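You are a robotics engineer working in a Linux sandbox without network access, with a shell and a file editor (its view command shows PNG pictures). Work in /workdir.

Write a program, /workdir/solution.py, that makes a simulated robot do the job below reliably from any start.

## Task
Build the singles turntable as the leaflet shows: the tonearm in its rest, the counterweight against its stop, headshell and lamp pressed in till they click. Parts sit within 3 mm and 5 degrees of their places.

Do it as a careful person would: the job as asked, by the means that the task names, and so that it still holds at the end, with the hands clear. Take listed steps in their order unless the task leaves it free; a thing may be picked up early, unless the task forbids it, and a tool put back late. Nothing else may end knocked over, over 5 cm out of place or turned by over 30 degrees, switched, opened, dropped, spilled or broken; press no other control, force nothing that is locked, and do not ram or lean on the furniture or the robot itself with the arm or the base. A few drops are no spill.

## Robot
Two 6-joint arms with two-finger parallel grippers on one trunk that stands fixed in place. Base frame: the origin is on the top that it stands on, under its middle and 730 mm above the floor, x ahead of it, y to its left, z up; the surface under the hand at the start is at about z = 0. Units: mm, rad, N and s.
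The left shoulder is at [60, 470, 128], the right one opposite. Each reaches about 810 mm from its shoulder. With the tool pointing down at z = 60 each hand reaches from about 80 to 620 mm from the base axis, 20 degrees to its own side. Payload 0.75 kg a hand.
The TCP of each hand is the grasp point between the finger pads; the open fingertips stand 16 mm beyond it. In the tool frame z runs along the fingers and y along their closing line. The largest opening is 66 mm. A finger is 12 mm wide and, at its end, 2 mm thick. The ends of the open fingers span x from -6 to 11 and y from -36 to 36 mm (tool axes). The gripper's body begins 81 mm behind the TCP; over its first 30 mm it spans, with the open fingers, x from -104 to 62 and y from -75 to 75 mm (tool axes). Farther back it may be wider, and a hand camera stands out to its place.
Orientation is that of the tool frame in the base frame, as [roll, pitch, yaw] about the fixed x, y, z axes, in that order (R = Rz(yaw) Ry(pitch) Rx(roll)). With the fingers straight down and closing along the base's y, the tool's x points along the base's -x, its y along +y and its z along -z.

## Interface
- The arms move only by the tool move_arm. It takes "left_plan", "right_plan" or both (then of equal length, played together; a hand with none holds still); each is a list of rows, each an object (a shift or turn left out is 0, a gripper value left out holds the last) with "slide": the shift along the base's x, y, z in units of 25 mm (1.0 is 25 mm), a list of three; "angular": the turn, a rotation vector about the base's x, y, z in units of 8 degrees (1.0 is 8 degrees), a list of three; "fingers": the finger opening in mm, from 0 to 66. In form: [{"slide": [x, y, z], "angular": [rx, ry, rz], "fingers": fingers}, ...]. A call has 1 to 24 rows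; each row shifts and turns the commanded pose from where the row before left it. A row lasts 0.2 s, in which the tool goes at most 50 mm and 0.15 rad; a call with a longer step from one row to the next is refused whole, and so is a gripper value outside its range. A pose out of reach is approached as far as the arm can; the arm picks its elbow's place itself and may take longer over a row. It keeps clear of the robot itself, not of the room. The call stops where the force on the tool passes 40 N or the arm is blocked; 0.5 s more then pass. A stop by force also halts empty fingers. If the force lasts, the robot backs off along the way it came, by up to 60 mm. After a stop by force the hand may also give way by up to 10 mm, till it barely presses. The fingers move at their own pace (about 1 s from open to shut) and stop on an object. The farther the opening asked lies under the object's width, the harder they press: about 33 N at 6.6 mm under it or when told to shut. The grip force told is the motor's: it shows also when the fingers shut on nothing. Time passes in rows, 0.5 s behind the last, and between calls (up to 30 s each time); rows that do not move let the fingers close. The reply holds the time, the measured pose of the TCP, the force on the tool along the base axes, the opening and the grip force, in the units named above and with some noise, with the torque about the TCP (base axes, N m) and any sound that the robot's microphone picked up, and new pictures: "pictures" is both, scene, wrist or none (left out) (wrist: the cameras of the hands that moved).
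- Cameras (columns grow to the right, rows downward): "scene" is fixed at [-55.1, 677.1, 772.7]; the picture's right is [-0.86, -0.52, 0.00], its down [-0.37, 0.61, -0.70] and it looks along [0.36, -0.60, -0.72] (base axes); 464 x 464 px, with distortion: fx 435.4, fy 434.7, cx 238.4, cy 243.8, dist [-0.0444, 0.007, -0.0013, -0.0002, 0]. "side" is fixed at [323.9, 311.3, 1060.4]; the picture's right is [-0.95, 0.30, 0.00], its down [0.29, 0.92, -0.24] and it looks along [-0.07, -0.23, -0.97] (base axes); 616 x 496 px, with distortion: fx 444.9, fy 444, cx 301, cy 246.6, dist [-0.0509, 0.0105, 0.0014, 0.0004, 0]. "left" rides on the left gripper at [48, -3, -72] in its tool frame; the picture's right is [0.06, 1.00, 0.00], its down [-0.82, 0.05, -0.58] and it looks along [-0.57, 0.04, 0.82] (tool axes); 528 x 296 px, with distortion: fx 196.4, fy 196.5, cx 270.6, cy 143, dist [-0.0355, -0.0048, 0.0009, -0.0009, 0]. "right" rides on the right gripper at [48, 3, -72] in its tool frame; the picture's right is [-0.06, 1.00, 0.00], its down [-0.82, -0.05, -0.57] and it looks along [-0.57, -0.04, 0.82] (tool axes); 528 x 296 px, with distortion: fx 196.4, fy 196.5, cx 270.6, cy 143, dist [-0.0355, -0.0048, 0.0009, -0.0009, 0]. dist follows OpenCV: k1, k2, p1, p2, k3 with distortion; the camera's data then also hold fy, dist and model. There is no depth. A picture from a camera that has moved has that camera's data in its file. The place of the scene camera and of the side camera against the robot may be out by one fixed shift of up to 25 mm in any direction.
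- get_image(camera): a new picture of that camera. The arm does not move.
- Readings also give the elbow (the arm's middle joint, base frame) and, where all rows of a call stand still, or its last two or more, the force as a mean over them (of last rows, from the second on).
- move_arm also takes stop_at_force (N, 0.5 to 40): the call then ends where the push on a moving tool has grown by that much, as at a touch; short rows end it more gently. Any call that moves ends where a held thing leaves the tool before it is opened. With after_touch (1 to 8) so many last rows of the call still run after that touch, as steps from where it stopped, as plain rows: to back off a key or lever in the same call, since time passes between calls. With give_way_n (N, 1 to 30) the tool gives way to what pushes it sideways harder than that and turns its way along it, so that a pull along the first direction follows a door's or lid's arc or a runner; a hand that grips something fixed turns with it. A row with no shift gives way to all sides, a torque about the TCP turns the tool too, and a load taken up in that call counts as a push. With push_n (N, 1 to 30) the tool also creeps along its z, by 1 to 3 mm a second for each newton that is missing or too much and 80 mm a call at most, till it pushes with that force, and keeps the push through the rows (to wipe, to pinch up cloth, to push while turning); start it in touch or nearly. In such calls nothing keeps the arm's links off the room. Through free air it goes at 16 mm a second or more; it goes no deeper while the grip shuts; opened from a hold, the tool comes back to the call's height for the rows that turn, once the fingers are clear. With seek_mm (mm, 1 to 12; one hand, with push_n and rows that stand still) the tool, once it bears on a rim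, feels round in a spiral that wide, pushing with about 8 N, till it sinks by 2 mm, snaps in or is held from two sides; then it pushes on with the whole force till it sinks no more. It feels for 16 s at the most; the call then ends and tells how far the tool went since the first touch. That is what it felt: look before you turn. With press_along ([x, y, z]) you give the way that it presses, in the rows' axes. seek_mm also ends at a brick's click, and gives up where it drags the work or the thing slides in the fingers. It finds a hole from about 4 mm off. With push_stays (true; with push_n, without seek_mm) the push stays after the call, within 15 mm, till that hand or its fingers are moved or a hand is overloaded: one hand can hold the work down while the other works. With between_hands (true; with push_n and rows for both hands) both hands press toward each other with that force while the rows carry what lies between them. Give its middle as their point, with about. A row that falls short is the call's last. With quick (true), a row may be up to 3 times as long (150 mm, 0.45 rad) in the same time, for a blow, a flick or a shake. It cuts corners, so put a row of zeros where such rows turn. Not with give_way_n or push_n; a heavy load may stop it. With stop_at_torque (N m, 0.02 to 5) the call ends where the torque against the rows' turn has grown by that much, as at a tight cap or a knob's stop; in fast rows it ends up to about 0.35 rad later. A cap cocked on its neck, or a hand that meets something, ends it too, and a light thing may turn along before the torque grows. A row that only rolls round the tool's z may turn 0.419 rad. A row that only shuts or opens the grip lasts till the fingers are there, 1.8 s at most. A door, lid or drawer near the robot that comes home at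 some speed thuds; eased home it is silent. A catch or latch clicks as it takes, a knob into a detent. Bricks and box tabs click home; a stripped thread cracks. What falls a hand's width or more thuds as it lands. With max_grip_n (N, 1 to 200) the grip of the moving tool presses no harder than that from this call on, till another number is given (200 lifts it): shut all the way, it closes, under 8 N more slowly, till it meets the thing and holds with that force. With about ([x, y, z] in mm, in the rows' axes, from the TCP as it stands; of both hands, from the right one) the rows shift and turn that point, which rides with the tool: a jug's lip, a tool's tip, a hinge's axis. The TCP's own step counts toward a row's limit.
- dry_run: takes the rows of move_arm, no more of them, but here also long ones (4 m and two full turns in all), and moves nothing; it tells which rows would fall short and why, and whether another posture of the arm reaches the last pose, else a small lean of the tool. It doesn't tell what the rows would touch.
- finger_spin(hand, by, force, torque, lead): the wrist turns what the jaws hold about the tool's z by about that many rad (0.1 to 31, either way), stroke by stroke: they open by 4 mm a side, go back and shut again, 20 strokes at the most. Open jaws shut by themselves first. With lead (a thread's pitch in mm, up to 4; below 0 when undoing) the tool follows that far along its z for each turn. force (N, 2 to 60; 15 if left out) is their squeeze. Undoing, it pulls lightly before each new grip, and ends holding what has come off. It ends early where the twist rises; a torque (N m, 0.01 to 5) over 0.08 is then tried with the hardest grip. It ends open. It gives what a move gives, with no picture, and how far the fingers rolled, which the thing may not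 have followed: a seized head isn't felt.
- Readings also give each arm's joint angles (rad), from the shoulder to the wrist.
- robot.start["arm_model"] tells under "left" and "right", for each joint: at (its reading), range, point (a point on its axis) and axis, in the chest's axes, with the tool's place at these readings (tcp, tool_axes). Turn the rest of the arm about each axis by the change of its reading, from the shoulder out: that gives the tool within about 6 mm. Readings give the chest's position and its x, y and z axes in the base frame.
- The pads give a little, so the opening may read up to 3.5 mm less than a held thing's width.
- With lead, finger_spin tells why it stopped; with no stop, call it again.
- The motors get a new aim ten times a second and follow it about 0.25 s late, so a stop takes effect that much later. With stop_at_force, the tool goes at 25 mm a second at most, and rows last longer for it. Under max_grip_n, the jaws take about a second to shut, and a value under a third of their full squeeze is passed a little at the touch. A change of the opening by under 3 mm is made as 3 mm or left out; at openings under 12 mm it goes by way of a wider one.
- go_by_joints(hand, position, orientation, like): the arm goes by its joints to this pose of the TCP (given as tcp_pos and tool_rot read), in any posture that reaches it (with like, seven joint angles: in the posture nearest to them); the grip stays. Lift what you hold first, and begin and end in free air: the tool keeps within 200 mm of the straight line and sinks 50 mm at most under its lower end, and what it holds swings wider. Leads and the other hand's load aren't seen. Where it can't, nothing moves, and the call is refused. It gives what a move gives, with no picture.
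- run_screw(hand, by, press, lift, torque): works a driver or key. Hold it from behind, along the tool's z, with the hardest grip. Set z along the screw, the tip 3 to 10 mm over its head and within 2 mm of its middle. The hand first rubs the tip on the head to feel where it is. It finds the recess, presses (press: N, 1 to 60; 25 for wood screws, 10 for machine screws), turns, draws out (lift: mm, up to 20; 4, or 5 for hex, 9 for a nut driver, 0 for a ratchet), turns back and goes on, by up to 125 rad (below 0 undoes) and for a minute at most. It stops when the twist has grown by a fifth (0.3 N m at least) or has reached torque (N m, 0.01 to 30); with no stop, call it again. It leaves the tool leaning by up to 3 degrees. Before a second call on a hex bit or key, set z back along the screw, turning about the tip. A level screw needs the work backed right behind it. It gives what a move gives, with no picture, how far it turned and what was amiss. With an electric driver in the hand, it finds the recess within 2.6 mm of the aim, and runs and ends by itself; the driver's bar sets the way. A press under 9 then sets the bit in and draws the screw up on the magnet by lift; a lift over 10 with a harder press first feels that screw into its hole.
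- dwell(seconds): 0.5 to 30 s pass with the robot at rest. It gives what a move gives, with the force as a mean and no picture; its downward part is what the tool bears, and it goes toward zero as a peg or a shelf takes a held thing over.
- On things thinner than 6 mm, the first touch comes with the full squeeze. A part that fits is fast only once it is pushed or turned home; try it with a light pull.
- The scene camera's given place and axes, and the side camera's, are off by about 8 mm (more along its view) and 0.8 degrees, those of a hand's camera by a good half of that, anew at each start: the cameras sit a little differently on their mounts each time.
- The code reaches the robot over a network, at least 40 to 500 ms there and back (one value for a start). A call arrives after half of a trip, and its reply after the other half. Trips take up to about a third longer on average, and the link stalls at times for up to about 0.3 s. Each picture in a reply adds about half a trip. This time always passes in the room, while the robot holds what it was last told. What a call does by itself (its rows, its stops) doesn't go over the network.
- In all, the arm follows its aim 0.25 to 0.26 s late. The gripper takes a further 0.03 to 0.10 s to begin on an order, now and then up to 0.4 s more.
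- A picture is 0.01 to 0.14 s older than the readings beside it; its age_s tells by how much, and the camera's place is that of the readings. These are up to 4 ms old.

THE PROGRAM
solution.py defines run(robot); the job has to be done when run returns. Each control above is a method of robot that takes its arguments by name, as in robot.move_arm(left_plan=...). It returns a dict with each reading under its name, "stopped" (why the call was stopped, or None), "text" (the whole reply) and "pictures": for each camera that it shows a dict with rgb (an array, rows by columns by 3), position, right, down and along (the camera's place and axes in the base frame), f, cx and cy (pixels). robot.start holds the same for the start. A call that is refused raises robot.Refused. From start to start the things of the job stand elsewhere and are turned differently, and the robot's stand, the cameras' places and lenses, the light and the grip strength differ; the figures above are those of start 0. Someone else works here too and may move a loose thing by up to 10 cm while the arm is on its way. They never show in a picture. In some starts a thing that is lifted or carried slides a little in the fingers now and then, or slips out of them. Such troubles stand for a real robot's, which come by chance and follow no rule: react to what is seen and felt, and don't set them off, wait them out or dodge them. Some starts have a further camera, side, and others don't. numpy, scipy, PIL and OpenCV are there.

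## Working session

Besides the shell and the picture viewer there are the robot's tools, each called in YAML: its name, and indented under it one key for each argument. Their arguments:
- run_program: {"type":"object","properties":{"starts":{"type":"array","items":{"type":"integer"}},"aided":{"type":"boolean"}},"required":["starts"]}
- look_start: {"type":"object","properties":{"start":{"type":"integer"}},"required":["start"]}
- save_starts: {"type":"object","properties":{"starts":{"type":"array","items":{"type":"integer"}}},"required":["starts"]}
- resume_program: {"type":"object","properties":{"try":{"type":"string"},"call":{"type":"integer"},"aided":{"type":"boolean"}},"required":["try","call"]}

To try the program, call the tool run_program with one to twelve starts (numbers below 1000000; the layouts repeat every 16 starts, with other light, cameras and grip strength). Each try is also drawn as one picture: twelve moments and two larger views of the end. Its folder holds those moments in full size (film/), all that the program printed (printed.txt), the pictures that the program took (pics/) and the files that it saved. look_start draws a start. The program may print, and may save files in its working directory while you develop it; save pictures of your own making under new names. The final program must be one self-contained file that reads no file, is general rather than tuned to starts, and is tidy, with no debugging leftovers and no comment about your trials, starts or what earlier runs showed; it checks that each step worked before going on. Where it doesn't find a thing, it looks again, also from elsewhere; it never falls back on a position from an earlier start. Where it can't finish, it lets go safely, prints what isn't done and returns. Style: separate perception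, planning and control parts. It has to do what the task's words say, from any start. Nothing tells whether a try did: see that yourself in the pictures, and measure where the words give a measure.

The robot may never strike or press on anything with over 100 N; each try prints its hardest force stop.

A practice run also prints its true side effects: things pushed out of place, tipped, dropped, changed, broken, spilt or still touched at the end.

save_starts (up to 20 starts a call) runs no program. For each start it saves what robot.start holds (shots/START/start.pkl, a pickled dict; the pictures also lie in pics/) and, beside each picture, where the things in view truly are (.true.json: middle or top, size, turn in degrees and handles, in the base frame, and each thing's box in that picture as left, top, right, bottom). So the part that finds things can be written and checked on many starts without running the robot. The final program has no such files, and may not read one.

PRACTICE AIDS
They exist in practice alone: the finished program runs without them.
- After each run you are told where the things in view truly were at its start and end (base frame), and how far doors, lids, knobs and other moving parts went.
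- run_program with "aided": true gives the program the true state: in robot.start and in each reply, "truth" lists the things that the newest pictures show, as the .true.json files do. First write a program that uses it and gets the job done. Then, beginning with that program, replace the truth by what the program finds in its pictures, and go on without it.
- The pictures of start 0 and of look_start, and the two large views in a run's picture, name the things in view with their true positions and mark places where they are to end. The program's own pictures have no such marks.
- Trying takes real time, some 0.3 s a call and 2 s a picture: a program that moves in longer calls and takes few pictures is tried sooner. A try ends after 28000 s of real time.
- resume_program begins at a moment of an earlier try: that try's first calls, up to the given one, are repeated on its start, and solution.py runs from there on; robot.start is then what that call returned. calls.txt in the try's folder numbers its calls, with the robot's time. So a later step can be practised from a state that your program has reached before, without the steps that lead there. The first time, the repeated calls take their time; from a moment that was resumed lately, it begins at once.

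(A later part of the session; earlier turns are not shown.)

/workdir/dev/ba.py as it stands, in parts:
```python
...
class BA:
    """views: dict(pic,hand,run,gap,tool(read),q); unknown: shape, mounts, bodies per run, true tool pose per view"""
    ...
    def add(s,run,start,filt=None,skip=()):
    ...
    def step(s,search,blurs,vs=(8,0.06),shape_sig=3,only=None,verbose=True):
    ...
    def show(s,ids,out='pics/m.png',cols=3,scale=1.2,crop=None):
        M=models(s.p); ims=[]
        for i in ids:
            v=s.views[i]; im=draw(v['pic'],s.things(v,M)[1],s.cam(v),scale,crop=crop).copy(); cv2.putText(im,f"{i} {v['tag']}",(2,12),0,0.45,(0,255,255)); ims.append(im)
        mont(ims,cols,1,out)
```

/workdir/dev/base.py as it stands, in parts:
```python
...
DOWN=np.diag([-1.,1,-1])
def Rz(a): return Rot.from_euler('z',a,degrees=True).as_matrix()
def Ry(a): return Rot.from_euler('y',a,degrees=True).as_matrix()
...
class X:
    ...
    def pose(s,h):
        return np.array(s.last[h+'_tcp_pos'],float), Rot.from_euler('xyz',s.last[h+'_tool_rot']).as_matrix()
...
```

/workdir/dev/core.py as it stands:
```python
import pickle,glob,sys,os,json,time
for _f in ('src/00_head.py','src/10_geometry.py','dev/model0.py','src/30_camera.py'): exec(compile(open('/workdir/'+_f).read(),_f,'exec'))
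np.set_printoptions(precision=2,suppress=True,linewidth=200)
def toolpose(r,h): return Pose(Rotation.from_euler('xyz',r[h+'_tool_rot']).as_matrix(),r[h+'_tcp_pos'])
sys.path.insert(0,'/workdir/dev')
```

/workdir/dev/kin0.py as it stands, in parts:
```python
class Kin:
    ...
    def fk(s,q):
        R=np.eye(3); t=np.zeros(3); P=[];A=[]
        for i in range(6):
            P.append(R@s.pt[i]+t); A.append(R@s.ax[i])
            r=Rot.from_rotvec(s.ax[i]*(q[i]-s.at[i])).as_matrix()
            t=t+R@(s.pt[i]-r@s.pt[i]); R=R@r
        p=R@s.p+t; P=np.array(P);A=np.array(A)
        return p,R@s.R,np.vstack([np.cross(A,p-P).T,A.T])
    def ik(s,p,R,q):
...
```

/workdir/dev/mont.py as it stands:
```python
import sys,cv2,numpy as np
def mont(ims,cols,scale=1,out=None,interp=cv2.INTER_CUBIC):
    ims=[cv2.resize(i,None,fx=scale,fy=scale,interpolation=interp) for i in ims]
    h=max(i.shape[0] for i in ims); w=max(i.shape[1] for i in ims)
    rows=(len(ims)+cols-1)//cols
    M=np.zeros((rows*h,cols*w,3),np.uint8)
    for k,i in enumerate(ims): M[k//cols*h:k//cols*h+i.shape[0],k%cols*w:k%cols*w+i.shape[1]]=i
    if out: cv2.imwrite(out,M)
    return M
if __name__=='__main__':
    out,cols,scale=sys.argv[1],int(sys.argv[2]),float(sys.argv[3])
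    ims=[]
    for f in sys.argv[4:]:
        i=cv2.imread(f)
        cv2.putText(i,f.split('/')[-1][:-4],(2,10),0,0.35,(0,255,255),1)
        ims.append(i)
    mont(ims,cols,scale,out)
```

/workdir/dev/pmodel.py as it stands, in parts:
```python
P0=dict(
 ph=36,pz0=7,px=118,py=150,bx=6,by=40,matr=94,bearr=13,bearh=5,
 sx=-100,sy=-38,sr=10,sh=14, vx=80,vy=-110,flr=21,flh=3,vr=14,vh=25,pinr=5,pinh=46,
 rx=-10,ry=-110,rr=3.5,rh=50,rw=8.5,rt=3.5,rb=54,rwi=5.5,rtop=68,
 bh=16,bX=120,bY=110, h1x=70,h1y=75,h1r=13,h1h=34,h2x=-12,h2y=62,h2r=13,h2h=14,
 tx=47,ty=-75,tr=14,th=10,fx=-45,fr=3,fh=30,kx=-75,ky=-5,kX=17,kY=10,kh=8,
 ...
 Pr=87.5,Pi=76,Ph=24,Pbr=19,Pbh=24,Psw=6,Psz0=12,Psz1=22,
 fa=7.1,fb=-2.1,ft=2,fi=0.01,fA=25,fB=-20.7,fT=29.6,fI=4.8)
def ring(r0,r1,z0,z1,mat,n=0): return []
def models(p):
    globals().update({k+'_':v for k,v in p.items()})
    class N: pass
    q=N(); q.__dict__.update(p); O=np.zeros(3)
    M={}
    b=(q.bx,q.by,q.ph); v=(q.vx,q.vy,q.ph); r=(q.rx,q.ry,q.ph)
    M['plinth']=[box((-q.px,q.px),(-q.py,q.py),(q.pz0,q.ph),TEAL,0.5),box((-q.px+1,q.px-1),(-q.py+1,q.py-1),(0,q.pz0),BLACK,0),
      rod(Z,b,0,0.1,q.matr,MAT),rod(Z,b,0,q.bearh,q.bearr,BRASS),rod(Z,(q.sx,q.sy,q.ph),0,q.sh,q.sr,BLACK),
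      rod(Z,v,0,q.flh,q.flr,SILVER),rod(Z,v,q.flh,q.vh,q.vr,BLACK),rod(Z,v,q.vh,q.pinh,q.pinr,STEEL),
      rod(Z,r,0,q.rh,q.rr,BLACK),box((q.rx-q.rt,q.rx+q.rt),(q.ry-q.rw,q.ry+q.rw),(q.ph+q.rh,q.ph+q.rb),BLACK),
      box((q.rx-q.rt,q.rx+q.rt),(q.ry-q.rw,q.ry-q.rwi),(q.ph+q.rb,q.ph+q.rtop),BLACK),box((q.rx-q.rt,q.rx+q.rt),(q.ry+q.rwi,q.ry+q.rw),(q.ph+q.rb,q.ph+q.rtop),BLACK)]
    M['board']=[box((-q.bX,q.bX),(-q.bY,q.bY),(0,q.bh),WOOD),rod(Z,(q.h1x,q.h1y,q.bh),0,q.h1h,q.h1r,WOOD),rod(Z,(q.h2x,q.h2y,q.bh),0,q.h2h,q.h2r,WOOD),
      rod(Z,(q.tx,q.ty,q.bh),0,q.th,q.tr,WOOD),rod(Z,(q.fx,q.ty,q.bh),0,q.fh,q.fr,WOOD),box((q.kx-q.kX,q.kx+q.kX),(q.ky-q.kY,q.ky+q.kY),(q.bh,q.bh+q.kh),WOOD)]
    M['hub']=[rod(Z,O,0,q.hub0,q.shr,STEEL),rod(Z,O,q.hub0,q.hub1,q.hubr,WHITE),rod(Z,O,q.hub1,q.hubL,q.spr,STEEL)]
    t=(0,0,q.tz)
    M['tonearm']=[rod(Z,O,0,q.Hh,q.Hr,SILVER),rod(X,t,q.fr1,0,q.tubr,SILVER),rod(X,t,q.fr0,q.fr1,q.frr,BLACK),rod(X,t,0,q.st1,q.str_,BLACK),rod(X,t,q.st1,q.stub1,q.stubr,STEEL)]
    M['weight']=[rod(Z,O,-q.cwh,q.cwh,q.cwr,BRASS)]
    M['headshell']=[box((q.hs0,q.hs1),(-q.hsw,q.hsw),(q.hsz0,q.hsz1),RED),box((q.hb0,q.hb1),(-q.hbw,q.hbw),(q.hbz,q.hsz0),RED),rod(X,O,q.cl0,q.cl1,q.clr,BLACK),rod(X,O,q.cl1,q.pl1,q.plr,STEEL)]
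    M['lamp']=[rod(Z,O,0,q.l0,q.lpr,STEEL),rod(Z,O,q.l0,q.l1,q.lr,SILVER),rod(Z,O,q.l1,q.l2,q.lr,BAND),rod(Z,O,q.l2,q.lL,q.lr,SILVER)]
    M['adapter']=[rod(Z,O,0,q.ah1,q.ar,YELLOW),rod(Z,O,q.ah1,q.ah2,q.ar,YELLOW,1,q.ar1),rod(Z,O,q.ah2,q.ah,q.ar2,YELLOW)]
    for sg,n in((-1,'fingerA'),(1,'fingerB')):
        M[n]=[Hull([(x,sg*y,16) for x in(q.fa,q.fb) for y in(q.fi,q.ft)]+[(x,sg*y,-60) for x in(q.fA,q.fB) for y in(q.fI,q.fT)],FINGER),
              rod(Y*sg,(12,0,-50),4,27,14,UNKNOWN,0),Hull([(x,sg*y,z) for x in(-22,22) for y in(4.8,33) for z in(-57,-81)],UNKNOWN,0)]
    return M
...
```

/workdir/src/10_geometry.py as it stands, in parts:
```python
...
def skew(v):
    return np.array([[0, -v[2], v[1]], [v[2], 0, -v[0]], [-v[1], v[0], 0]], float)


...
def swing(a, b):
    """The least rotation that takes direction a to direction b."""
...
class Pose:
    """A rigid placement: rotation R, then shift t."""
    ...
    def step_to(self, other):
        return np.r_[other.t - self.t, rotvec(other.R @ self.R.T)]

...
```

View /workdir/pics/m.png

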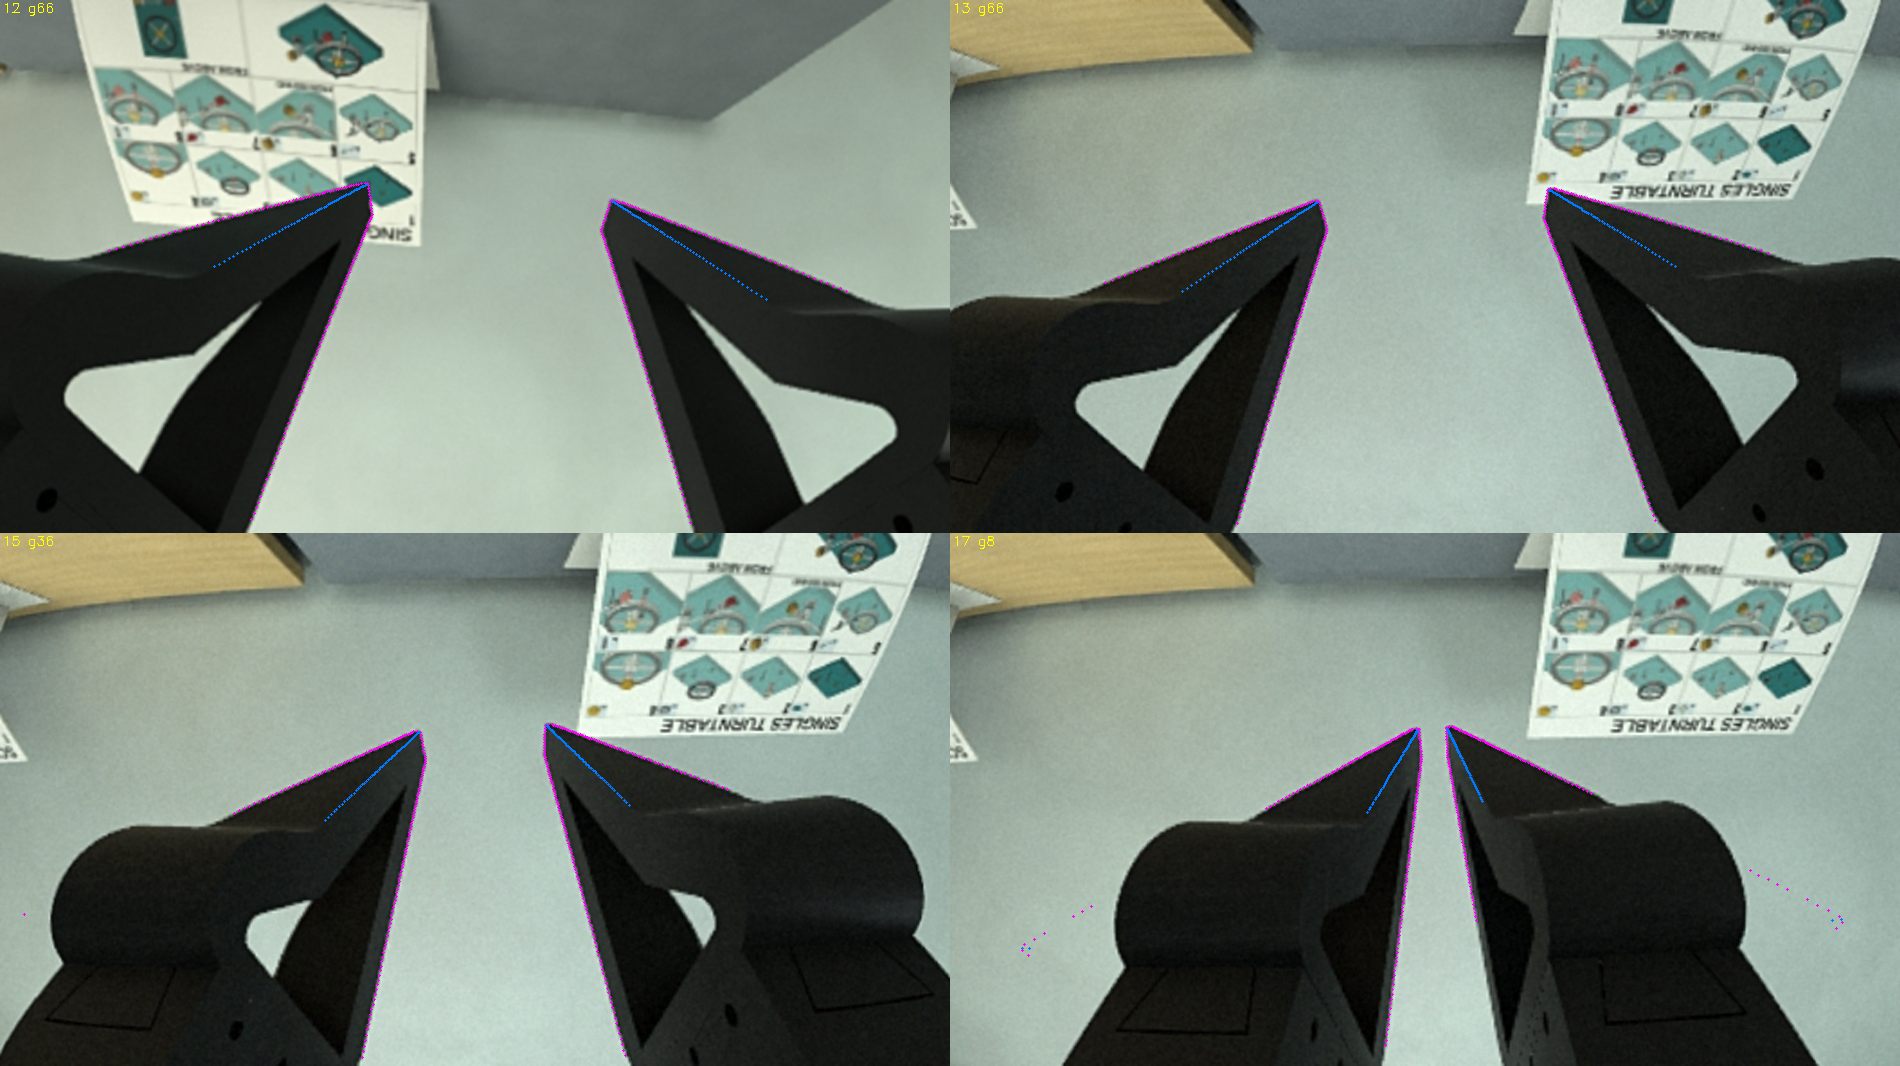

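```bash
cd /workdir; sed -i 's/fa=7.1,fb=-2.1,ft=2,fi=0.01,fA=25,fB=-20.7,fT=29.6,fI=4.8/fa=7.1,fb=-2.72,ft=1.67,fi=0.01,fA=22.22,fB=-30.39,fT=35.26,fI=7.74/; s/rod(Y\*sg,(12,0,-50),4,27,14,UNKNOWN,0)/rod(Y*sg,(12,0,-50),4,36,14,UNKNOWN,0)/; s/for y in(4.8,33)/for y in(8,38)/' dev/pmodel.py
cat > dev/t2.py <<'E'
exec(open('dev/ba.py').read())
b=BA()
b.add('006_start1',1,lambda t:t in('g66','g36','g8'))
b.bodies={}
only=['fingerA','fingerB']
b.step(14,[8,6,4,3,2],only=only); b.step(8,[4,3,2,1.5],only=only);b.step(4,[2,1.5,1],only=only)
m=b.mount
b=BA(); b.add('005_start1',1)
for k in b.mount: b.mount[k]=b.mount0[k]=m['006_start1',k[1]]
b.show([0,1,3,6,12,18,19,22,26,30,32,36,40,43,44],cols=3,scale=1.2)
pickle.dump(m,open('dev/m1.pkl','wb'))
E
time python3 dev/t2.py
```

```text
fit [  0.52 170.83   1.18] step 14.079642192348409
fit [  0.69 161.83   0.62] step 5.438027589723174
fit [  0.76 165.5    0.29] step 3.1979464822532764
real	0m1.842s
user	0m1.366s
sys	0m0.339s
```

View /workdir/pics/m.png

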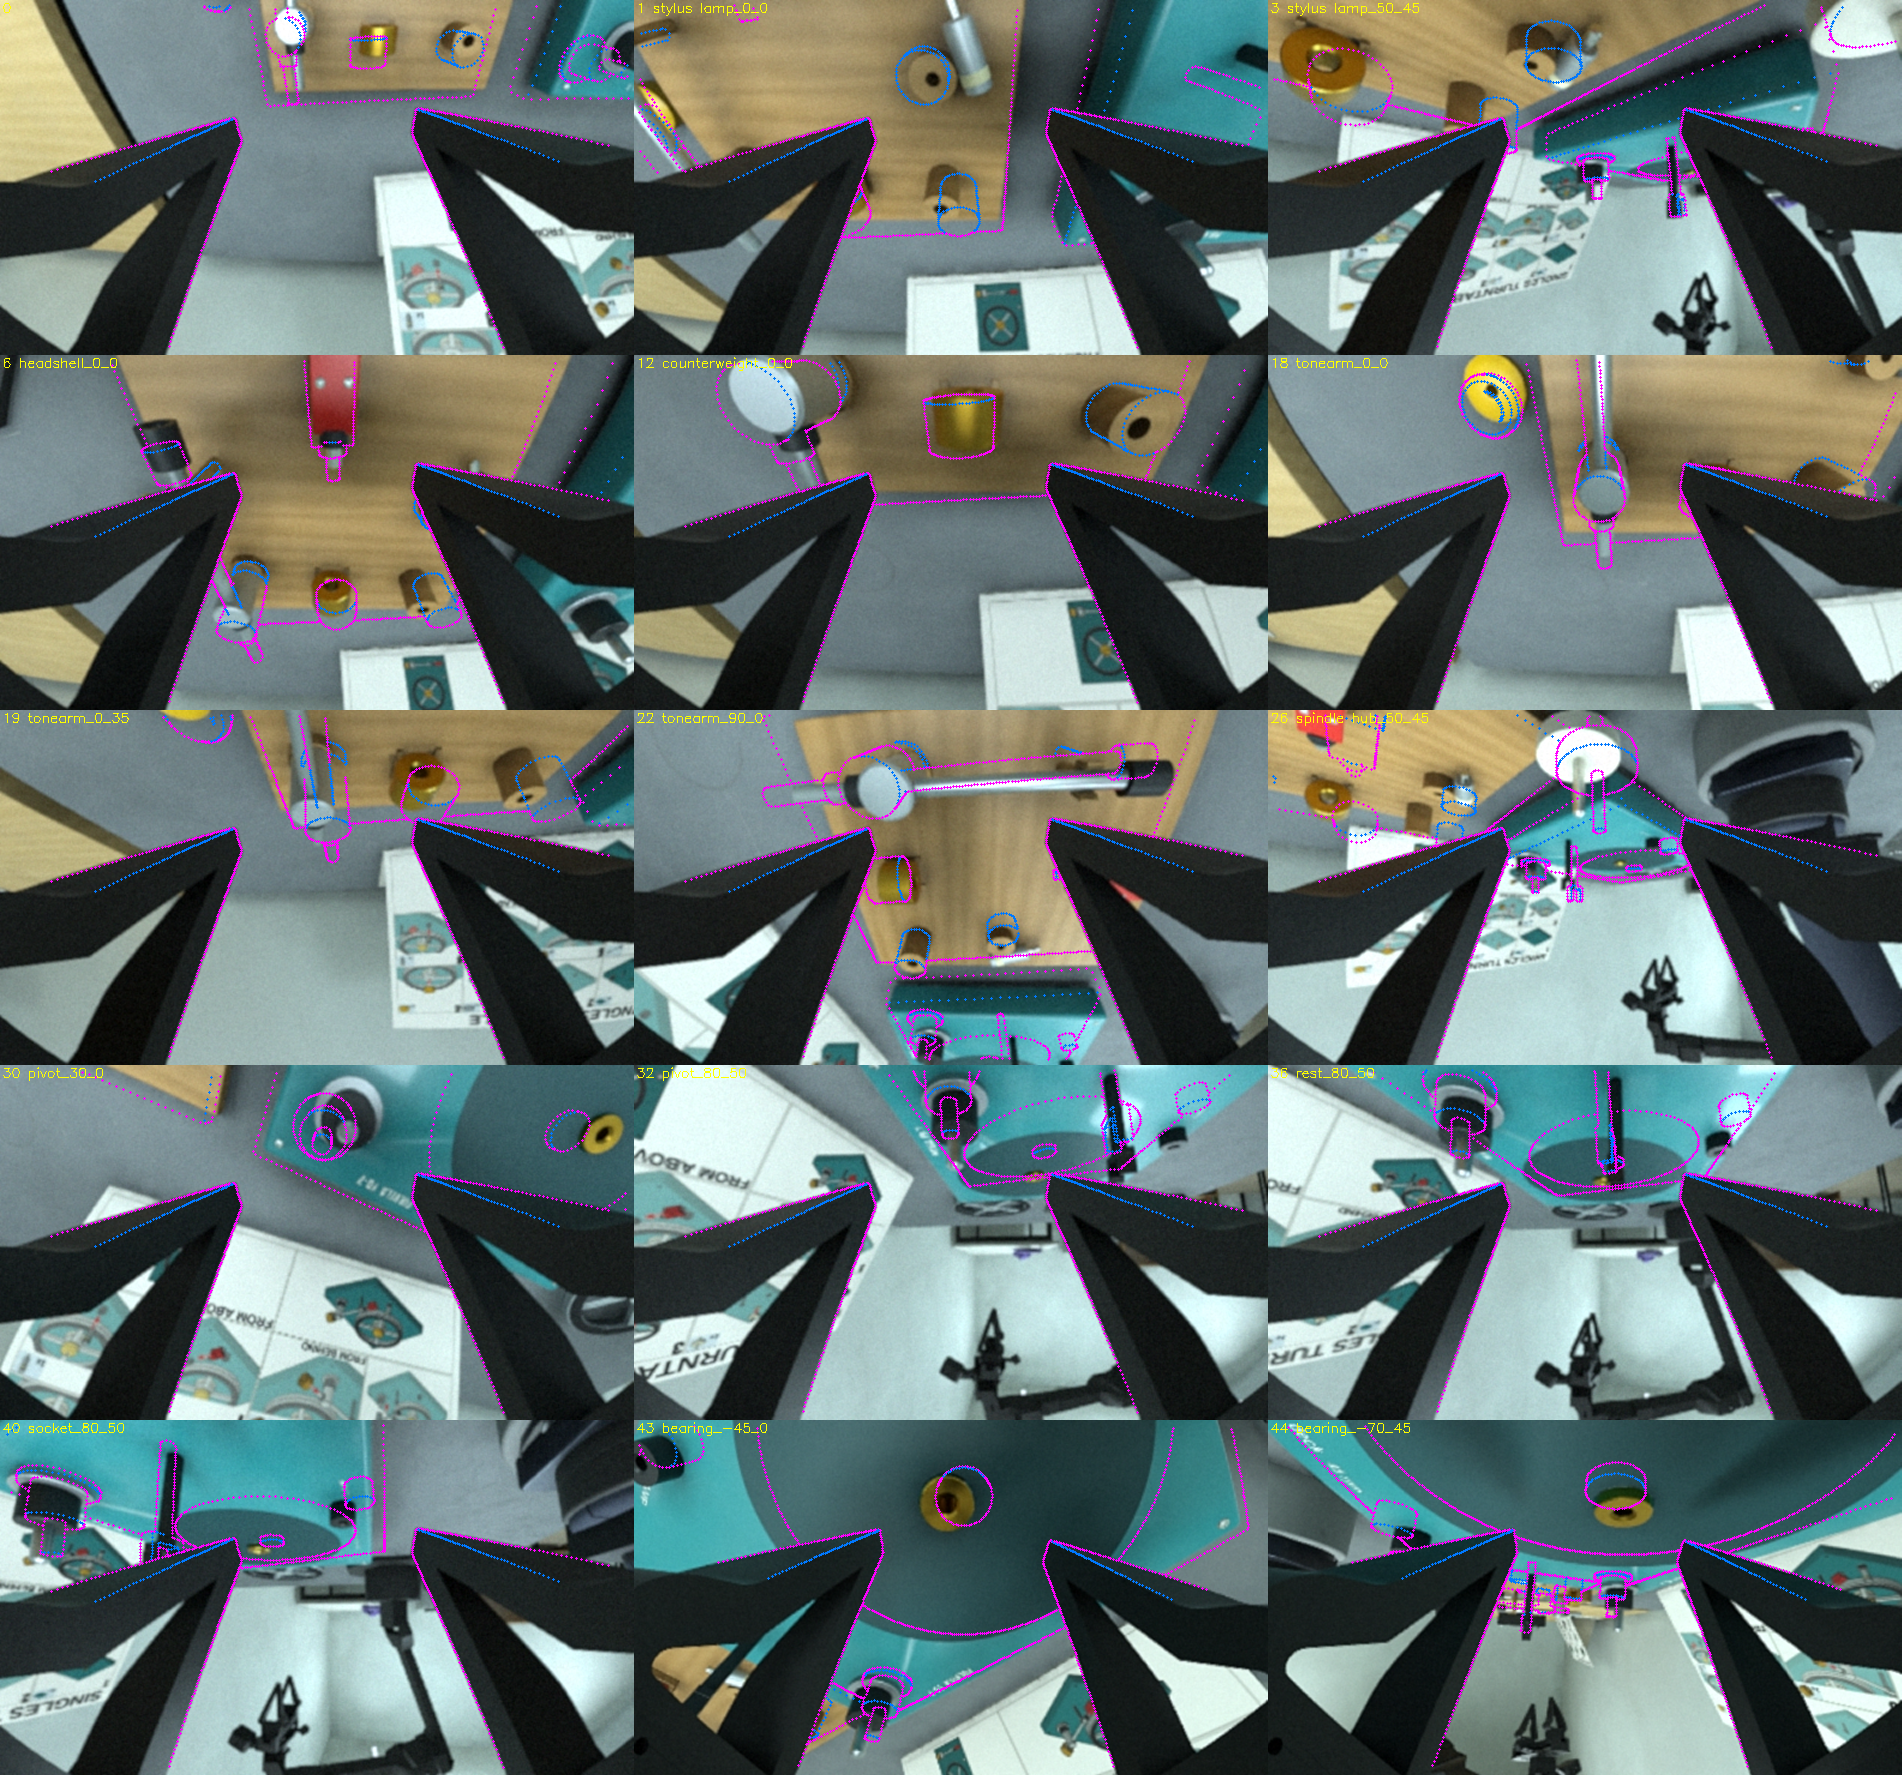

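```bash
cd /workdir; cat > dev/t2.py <<'E'
exec(open('dev/ba.py').read())
m=pickle.load(open('dev/m1.pkl','rb'))
b=BA(); b.add('005_start1',1)
for k in b.mount: b.mount[k]=b.mount0[k]=m['006_start1',k[1]]
b.bodies['005_start1','lamp']=b.bodies0['005_start1','lamp']=Pose(swing(Z,(1,0.35,0)),(206,-124,23.5))@Pose(t=(0,0,-23.5)); b.bsig['lamp']=[2,2,1,.3,.3,.3]
b.bsig['adapter']=[2,2,.1,.002,.002,.02]; b.bsig['hub']=[2,2,.1,.002,.002,.02]
b.p['ph']=P0['ph']=40
b.step(25,[14,10,8,6,5]); b.step(20,[8,6,5,4])
b.free='ph pz0 bx by matr sx sy vx vy rx ry h1x h1y h2x h2y fx'.split()
b.step(15,[8,6,5,4,3],shape_sig=5); b.step(12,[6,5,4,3],shape_sig=5)
b.free=[k for k in P0 if k[0] not in 'P' and k not in 'fa fb ft fi fA fB fT fI bX bY bh'.split()]
for i in range(3): b.step(8,[4,3,2,1.5],shape_sig=4)
for i in range(3): b.step(5,[2,1.5,1,.8],shape_sig=4)
print(' '.join(f'{k}={b.p[k]:.1f}({b.sd[k]:.1f})' for k in b.free))
b.show([0,1,3,6,9,12,15,18,19,22,26,30,32,36,40,43,44,23],cols=3,scale=1.2)
pickle.dump(b,open('dev/b.pkl','wb'))
E
time python3 dev/t2.py
```

```text
fit [  0.63 593.83   2.35] step 13.815964839623353
fit [  0.7  586.     1.63] step 7.497388936423233
fit [  0.7  586.27   1.09] step 13.252826192389875
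fit [  0.72 585.04   1.  ] step 4.36208046892484
fit [  0.7  583.35   0.53] step 5.694788053358978
fit [  0.7  580.56   0.51] step 2.6749620446645594
fit [  0.7  576.65   0.51] step 3.407058728116473
fit [  0.67 580.1    0.38] step 2.20721702517747
fit [  0.67 581.35   0.37] step 1.348535082479069
fit [  0.67 581.79   0.37] step 1.248759956378674
ph=45.4(0.2) pz0=10.1(0.3) px=116.6(0.2) py=148.8(0.3) bx=6.4(0.2) by=41.2(0.2) matr=91.3(0.2) bearr=11.8(0.1) bearh=4.7(0.2) sx=-96.2(0.2) sy=-33.8(0.4) sr=9.5(0.1) sh=12.3(0.3) vx=71.5(0.2) vy=-104.9(0.3) flr=20.6(0.1) flh=6.5(0.2) vr=14.7(0.1) vh=26.1(0.2) pinr=4.9(0.1) pinh=47.0(0.2) rx=-21.0(0.2) ry=-104.6(0.3) rr=3.7(0.1) rh=47.4(0.3) rw=7.9(0.2) rt=3.8(0.1) rb=51.2(0.5) rwi=6.0(0.3) rtop=61.6(0.3) h1x=70.6(0.2) h1y=65.4(0.2) h1r=11.9(0.1) h1h=32.5(0.2) h2x=-4.7(0.2) h2y=65.5(0.2) h2r=12.0(0.1) h2h=14.3(0.2) tx=54.1(0.4) ty=-76.8(0.3) tr=13.0(0.3) th=9.4(0.6) fx=-41.0(0.4) fr=0.3(0.2) fh=28.9(0.9) kx=-78.4(0.4) ky=-5.0(0.2) kX=18.7(0.4) kY=11.7(0.2) kh=7.3(0.4) hubr=25.2(0.1) hub0=30.8(0.2) hub1=42.5(0.2) spr=3.3(0.1) shr=3.7(0.3) hubL=77.6(0.3) Hr=13.0(0.1) Hh=37.5(0.3) tz=29.2(0.3) tubr=4.3(0.0) fr0=-125.8(0.3) fr1=-108.9(0.3) frr=7.8(0.1) st1=19.8(0.2) str_=7.7(0.1) stubr=5.0(0.1) stub1=48.5(0.4) cwr=15.7(0.1) cwh=10.6(0.1) hs0=-47.8(1.2) hs1=-9.8(1.2) hsw=9.4(0.1) hsz0=0.7(0.4) hsz1=3.6(0.3) hb0=-43.7(1.2) hb1=-12.1(1.2) hbw=8.0(0.1) hbz=-15.7(0.3) cl0=-11.2(1.2) cl1=-3.9(1.2) clr=6.0(0.1) plr=3.0(0.1) pl1=6.4(1.2) lr=7.4(0.1) l0=11.4(0.2) l1=34.1(0.2) l2=40.6(0.2) lL=45.2(0.3) lpr=1.8(0.1) ar=18.7(0.2) ah=15.2(1.0) ah1=10.1(0.6) ar1=14.9(0.6) ah2=13.7(0.8) ar2=12.3(0.8)
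real	0m27.173s
user	0m27.477s
sys	0m0.780s
```

View /workdir/pics/m.png

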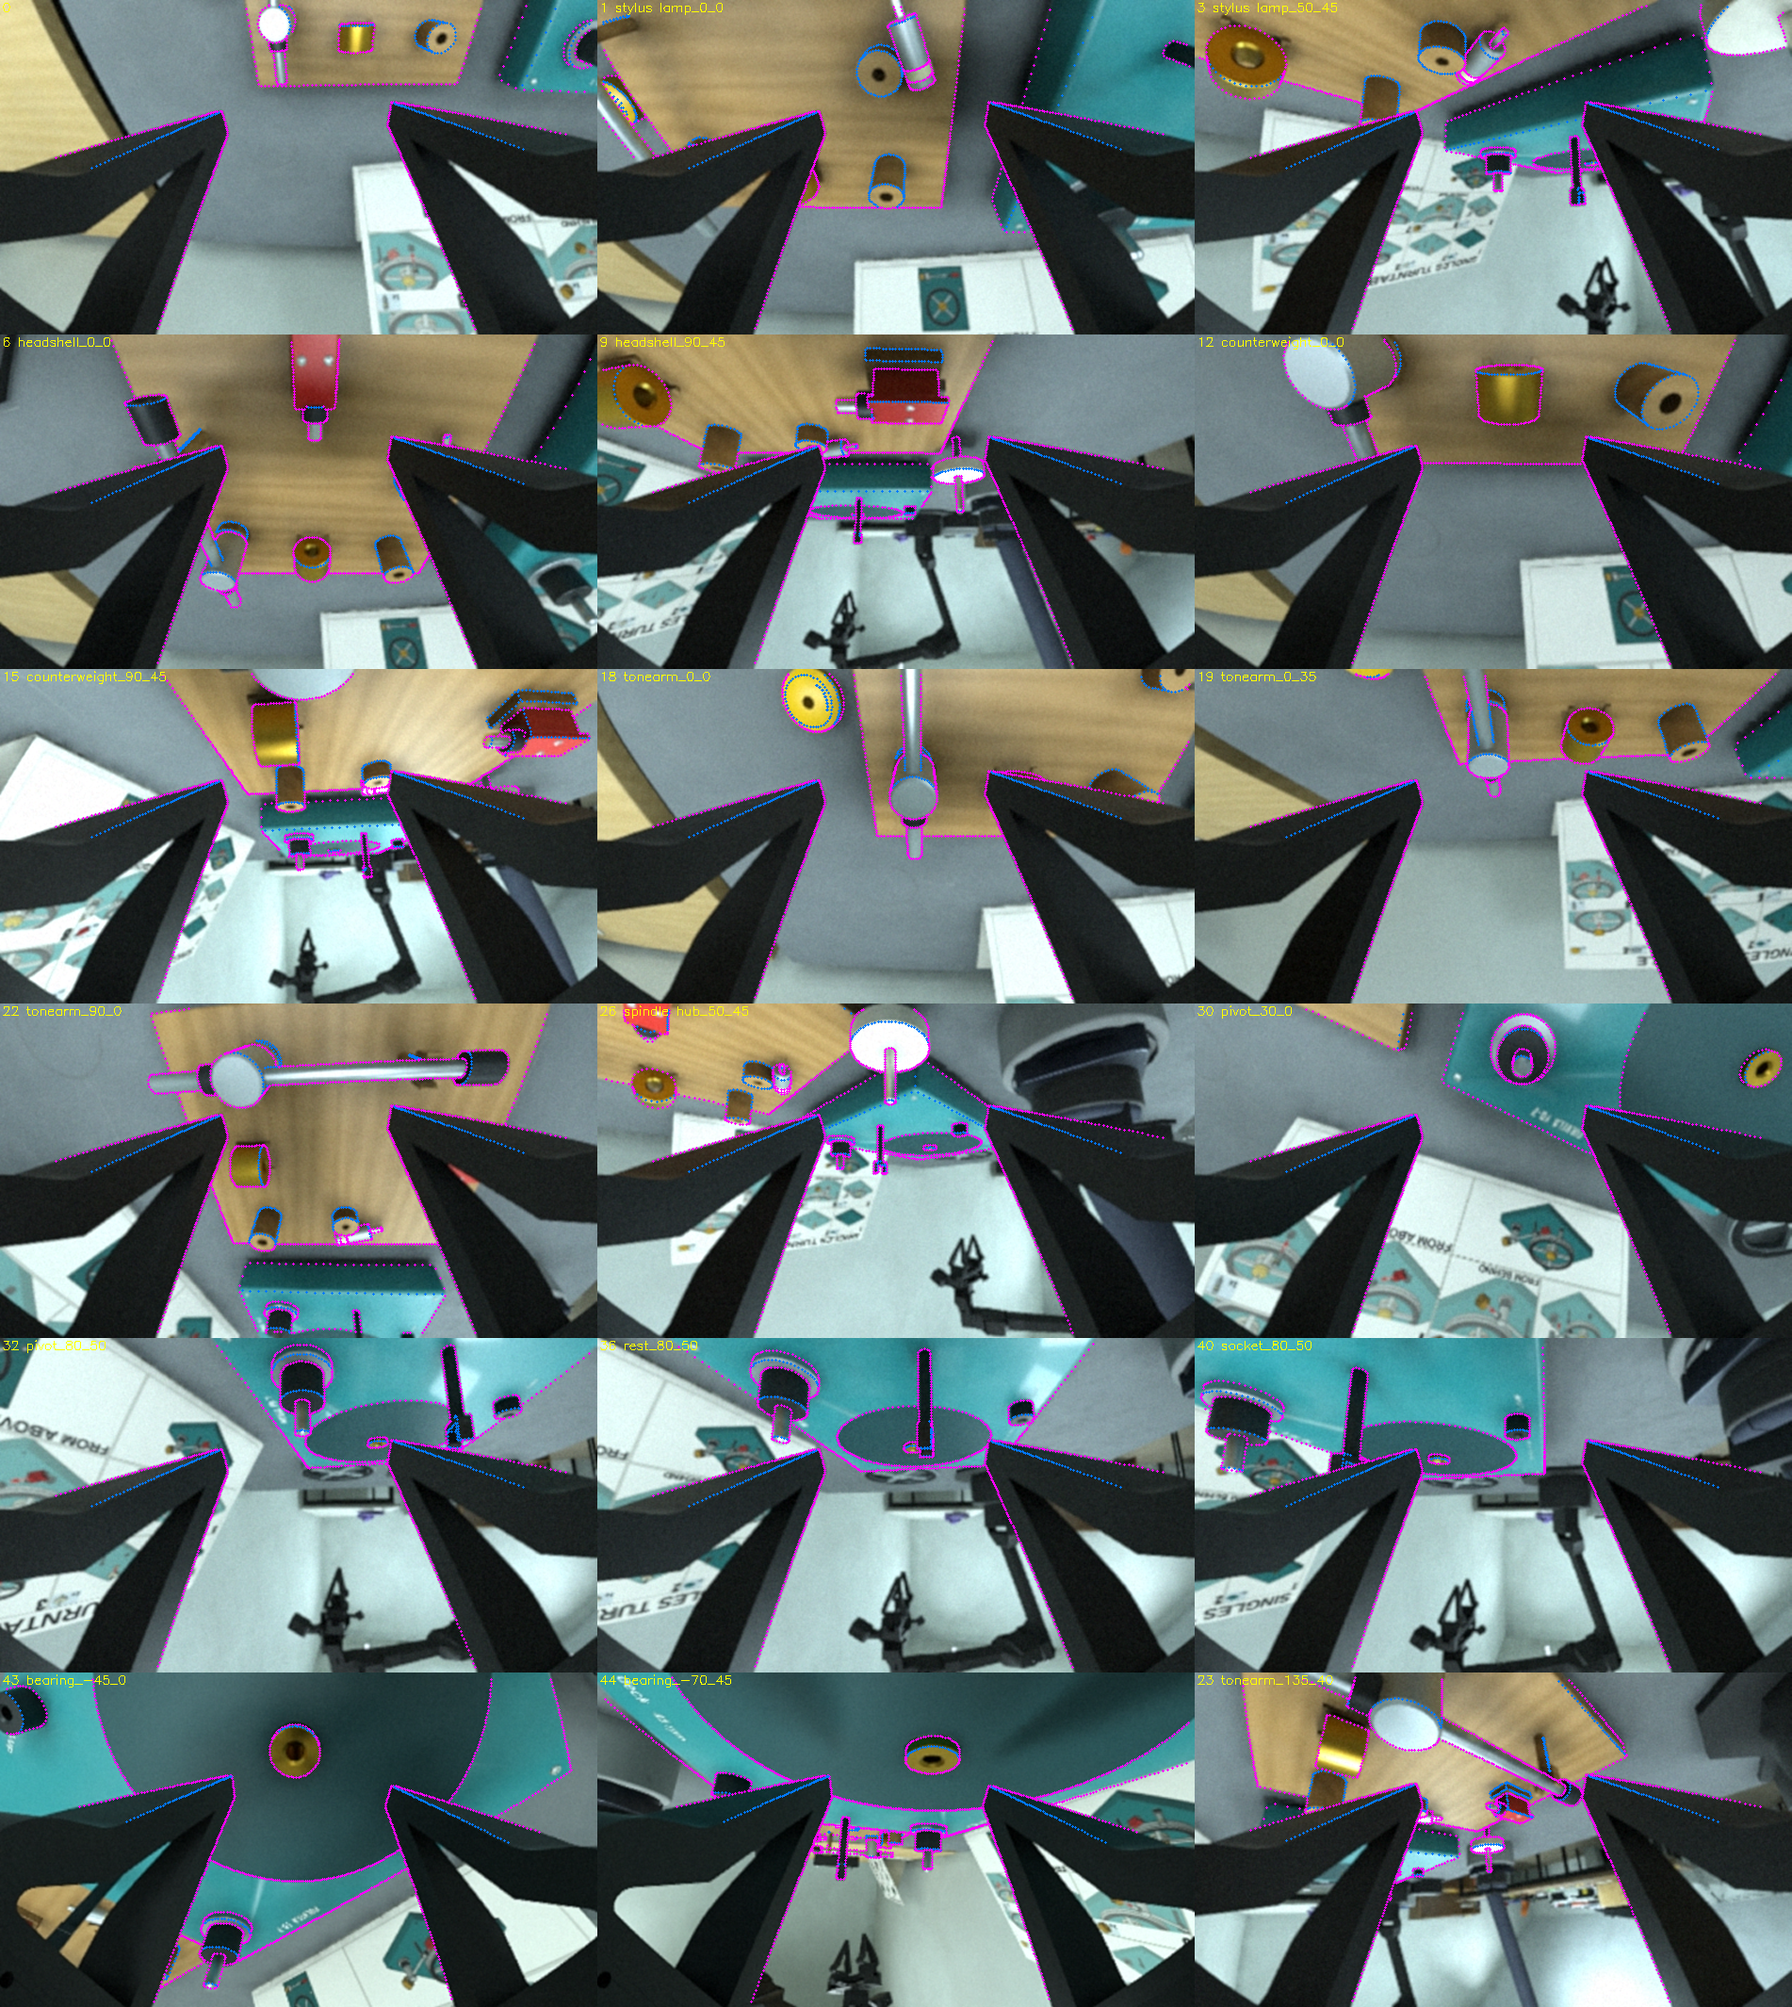

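```bash
cd /workdir; cat > dev/t3.py <<'E'
exec(open('dev/ba.py').read()); Rot=Rotation; exec(open('dev/kin0.py').read())
b=pickle.load(open('dev/b.pkl','rb')); st=pickle.load(open('shots/1/start.pkl','rb')); K=Kin(st,'right')
V=[v for v in b.views if v['hand']=='right']
E=np.array([v['read'].step_to(v['tool']) for v in V])
Js=np.array([K.fk(v['q'])[2] for v in V])
for v,e,J in list(zip(V,E,Js))[::2]: print(v['tag'][:20].ljust(20),v['q'],e*[1,1,1,57.3,57.3,57.3],np.degrees(np.linalg.solve(J,e)))
w=np.array([1,1,1,200,200,200])
def fit(cols,name,lam=1e-3):
    A=np.concatenate([c(v,J)*w[:,None] for v,J in zip(V,Js) for c in [lambda v,J:np.hstack([f(v,J) for f in cols])]]); y=(E*w).ravel()
    x=np.linalg.solve(A.T@A+lam*np.eye(A.shape[1]),A.T@y); r=(y-A@x).reshape(-1,6)/w*[1,1,1,57.3,57.3,57.3]
    print(name,'rms',r.std(0),'\n   ',x)
off=lambda v,J:J/57.3
def tool(v,J):
    R=v['read'].R; return np.block([[R,0*R],[0*R,R/57.3]])
def base(v,J):
    return np.block([[np.eye(3),-skew(v['read'].t)/57.3],[np.zeros((3,3)),np.eye(3)/57.3]])
fit([off],'offsets'); fit([off,tool],'offsets+tool');fit([off,tool,base],'offsets+tool+base',1)
gain=lambda v,J:J*(v['q']-[1,0,2,0,1,0])/57.3
fit([off,tool,gain],'offsets+tool+gain',1)
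sg=lambda v,J:J*(J.T@np.r_[v['rep']['right_ft_force'],1000*np.array(v['rep']['right_ft_torque'])]/1000)/57.3
fit([off,tool,gain,sg],'offsets+tool+gain+fr',1)
fit([tool,base],'tool+base',1)
E
python3 dev/t3.py
```

```text
                     [ 0.74 -0.09  1.77  0.    1.48  0.74] [ 5.    0.85  2.14 -3.35 -2.32  0.73] [ 1.97  1.11 -1.64 -4.03  1.08  1.67]
stylus lamp_0_35     [ 1.53  0.12  2.05 -0.72  1.06  1.93] [ 0.14  8.93  4.65 -0.09 -3.28  2.24] [ 1.56  0.91 -0.82 -3.69  0.75  1.21]
stylus lamp_90_0     [ 1.18  0.19  1.82  0.02  1.13 -0.4 ] [ 4.54 -0.52  0.06 -1.66 -3.57  1.77] [ 1.38  0.31 -0.51 -4.35  0.35  1.5 ]
headshell_0_0        [ 1.17 -0.15  2.24 -0.01  1.04  1.17] [ 3.38  0.13  0.19 -1.63 -3.33  2.2 ] [ 2.02  0.37 -0.42 -4.29  0.26  1.93]
headshell_50_45      [ 1.66 -0.53  2.78 -1.13  0.58  1.67] [-3.81  7.01  4.41  0.23 -2.92  2.55] [ 2.58  0.95 -0.38 -4.22  1.45  2.35]
headshell_90_0       [ 1.24 -0.11  2.19  0.02  1.06 -0.34] [ 5.34 -1.29  1.31 -0.93 -3.52  1.94] [ 1.42 -0.21 -0.11 -4.17  0.01  1.51]
counterweight_0_0    [0.8  0.09 1.94 0.   1.09 0.8 ] [ 1.82 -1.46  0.76 -2.47 -2.46  2.26] [ 1.57  0.01 -0.17 -3.92  0.22  1.08]
counterweight_50_45  [ 0.83 -0.36  2.63  0.16  0.1  -0.16] [-3.55  3.89 -0.84 -1.89 -2.08  2.97] [  1.6    0.26  -0.02 -10.39  -0.37   7.39]
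counterweight_90_0   [ 0.87  0.09  1.93 -0.    1.11 -0.67] [ 4.49 -2.62  0.49 -2.   -2.68  1.73] [ 1.04 -0.01 -0.09 -3.71 -0.11  0.91]
tonearm_0_0          [ 0.77 -0.18  2.2  -0.02  1.13  0.81] [ 3.78 -2.43  1.38 -2.52 -2.53  2.4 ] [ 1.7   0.02 -0.28 -3.96  0.22  1.01]
tonearm_50_45        [ 0.74 -0.78  2.83  0.23  0.33 -0.29] [-2.02  0.55 -0.72 -2.8  -2.56  2.49] [ 3.   -0.2   0.01 -9.55 -0.31  6.78]
tonearm_90_0         [ 0.86 -0.19  2.21 -0.    1.11 -0.68] [ 5.48 -4.05  2.05 -1.95 -2.62  1.68] [ 0.95 -0.24 -0.18 -3.64  0.19  0.85]
spindle hub_0_0      [ 1.46  0.13  1.8  -0.02  1.25  1.5 ] [ 2.69  3.08 -0.38 -0.81 -3.91  1.5 ] [ 1.76  0.85 -1.01 -4.18  0.57  1.69]
spindle hub_50_45    [ 2.01 -0.17  2.38 -1.    0.89  1.83] [-6.74  9.    5.72  1.27 -2.82  2.35] [ 1.81  1.24 -0.96 -3.58  1.07  1.23]
spindle hub_90_0     [ 1.5   0.14  1.78 -0.02  1.22 -0.02] [ 4.29  1.44  0.59 -0.3  -3.96  1.47] [ 1.44  0.28 -0.46 -4.23  0.23  1.41]
pivot_30_0           [ 1.09  0.68  0.83 -0.02  1.65  0.59] [ 1.18 -0.55  1.09 -2.07 -3.41 -0.02] [ 1.35  0.31 -0.69 -3.97  0.66  1.11]
pivot_80_50          [ 0.9   0.01  2.1   1.06  0.41 -1.32] [-6.45  3.41 -6.33 -2.4  -1.93  2.29] [ 1.51  0.62 -0.53 -5.2  -0.47  2.42]
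rest_30_0            [ 1.21  0.54  1.07 -0.02  1.54  0.72] [ 2.14  2.24 -0.64 -1.62 -4.03  0.39] [ 1.58  0.77 -1.12 -4.33  0.47  1.37]
rest_80_50           [ 1.13 -0.04  2.19  0.9   0.25 -1.03] [-7.24  2.93 -4.49 -2.03 -2.99  2.54] [ 1.81  0.51 -0.45 -8.23 -0.71  4.98]
socket_30_0          [ 1.39  0.65  0.94 -0.02  1.56  0.9 ] [ 2.1   2.91 -1.09 -1.06 -4.04  0.32] [ 1.4   1.22 -1.88 -4.15  1.02  1.17]
socket_80_50         [ 1.43  0.01  2.2  -0.49  0.09  0.54] [-8.15  4.18 -3.15 -0.62 -3.02  2.62] [  1.69   0.89  -0.37 -15.39   0.22  12.42]
offsets rms [1.14 1.08 1.39 0.25 0.27 0.24] 
    [ 1.26  0.42 -0.34 -3.87 -0.01  0.95]
offsets+tool rms [0.73 1.03 1.09 0.3  0.27 0.21] 
    [  1.27   0.54  -0.52  -3.85   0.05 -34.99   1.3    0.07  -0.71   0.45   0.    35.95]
offsets+tool+base rms [0.59 0.84 0.76 0.24 0.23 0.23] 
    [ 0.99  0.45 -0.23 -3.72 -0.09  0.39  1.69 -0.08 -0.49  0.1   0.02  0.38 -0.33  1.68 -0.42 -0.2  -0.36 -0.01]
offsets+tool+gain rms [0.58 0.86 1.01 0.27 0.3  0.2 ] 
    [ 1.31  0.53 -0.67 -3.88  0.15  0.45  1.62 -0.12 -0.32  0.49  0.08  0.55 -0.14  0.35  0.35 -0.15 -0.06 -0.13]
offsets+tool+gain+fr rms [0.63 0.87 0.9  0.27 0.29 0.19] 
    [ 1.32  0.51 -0.68 -3.93  0.15  0.47  1.62 -0.05 -0.14  0.48  0.08  0.56 -0.14  0.37  0.34 -0.13 -0.09 -0.14 -0.04  0.02 -0.03 -0.25  0.08  0.53]
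tool+base rms [3.89 3.67 6.5  1.37 0.98 0.65] 
    [  0.89   4.75   0.51  -0.85  -0.29  -0.95   4.84  -4.29 -11.13  -1.44  -2.16   0.47]
```

```bash
cd /workdir; cat dev/base.py dev/kin0.py > solution.py; cat >> solution.py <<'E'
def run(robot):
    x=X(robot); h='right'; K=Kin(robot.start,h); D=[]
    def go(p,R,tag,n=None,**kw):
        p0,R0=x.cmd[h]; d=np.array(p,float)-p0; w=Rot.from_matrix(R@R0.T).as_rotvec()
        n=n or max(1,int(np.ceil(max(np.linalg.norm(d)/40,np.linalg.norm(w)/0.14))))
        rows=[{'slide':list(d/n/25),'angular':list(np.degrees(w)/n/8),'fingers':0} for i in range(n)]
        r=robot.move_arm(right_plan=rows,**kw); x.last=r; x.cmd[h]=(np.array(p,float),R); D.append((tag,x.cmd[h],r)); return r
    def q(): return np.array(x.last[h+'_joint angles'])[K.idx]
    for k,(p,R) in enumerate((([300,-100,200],Rz(30)@DOWN),([300,-400,150],Ry(-40)@DOWN))):
        go(p,R,'go')
        qc,_=K.ik(np.array(p,float),R,q())
        for s in [1]*12+[-1]*16+[1]*10:
            qc=qc+s*0.003*np.array([1,1,-1,2,2,2]); a,A,_=K.fk(qc); go(a,A,f'tri{k}')
        r=robot.dwell(seconds=3); D.append(('dwell',x.cmd[h],r))
    go([380,-480,60],DOWN,'go')
    go([380,-480,35],DOWN,'go')
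    r=go([380,-480,-5],DOWN,'touch',n=12,stop_at_force=6); print(r['text'])
    p,R=x.cmd[h]
    go(p,R,'still');go(p+[0,0,30],R,'up30')
    x.cmd[h]=x.pose(h); p,R=x.cmd[h]
    for i in range(22): go(p-[0,0,3*i],R,'press')
    go(p,R,'up')
    go(p-[0,0,15],R,'near')
    p,R=x.cmd[h]
    r=go(p,R,'push',n=12,push_n=12); print(r['text'])
    go(p,R,'still');go(p+[0,0,40],R,'up40')
    pickle.dump(D,open('log.pkl','wb'))
E
```

```text
(no output)
```

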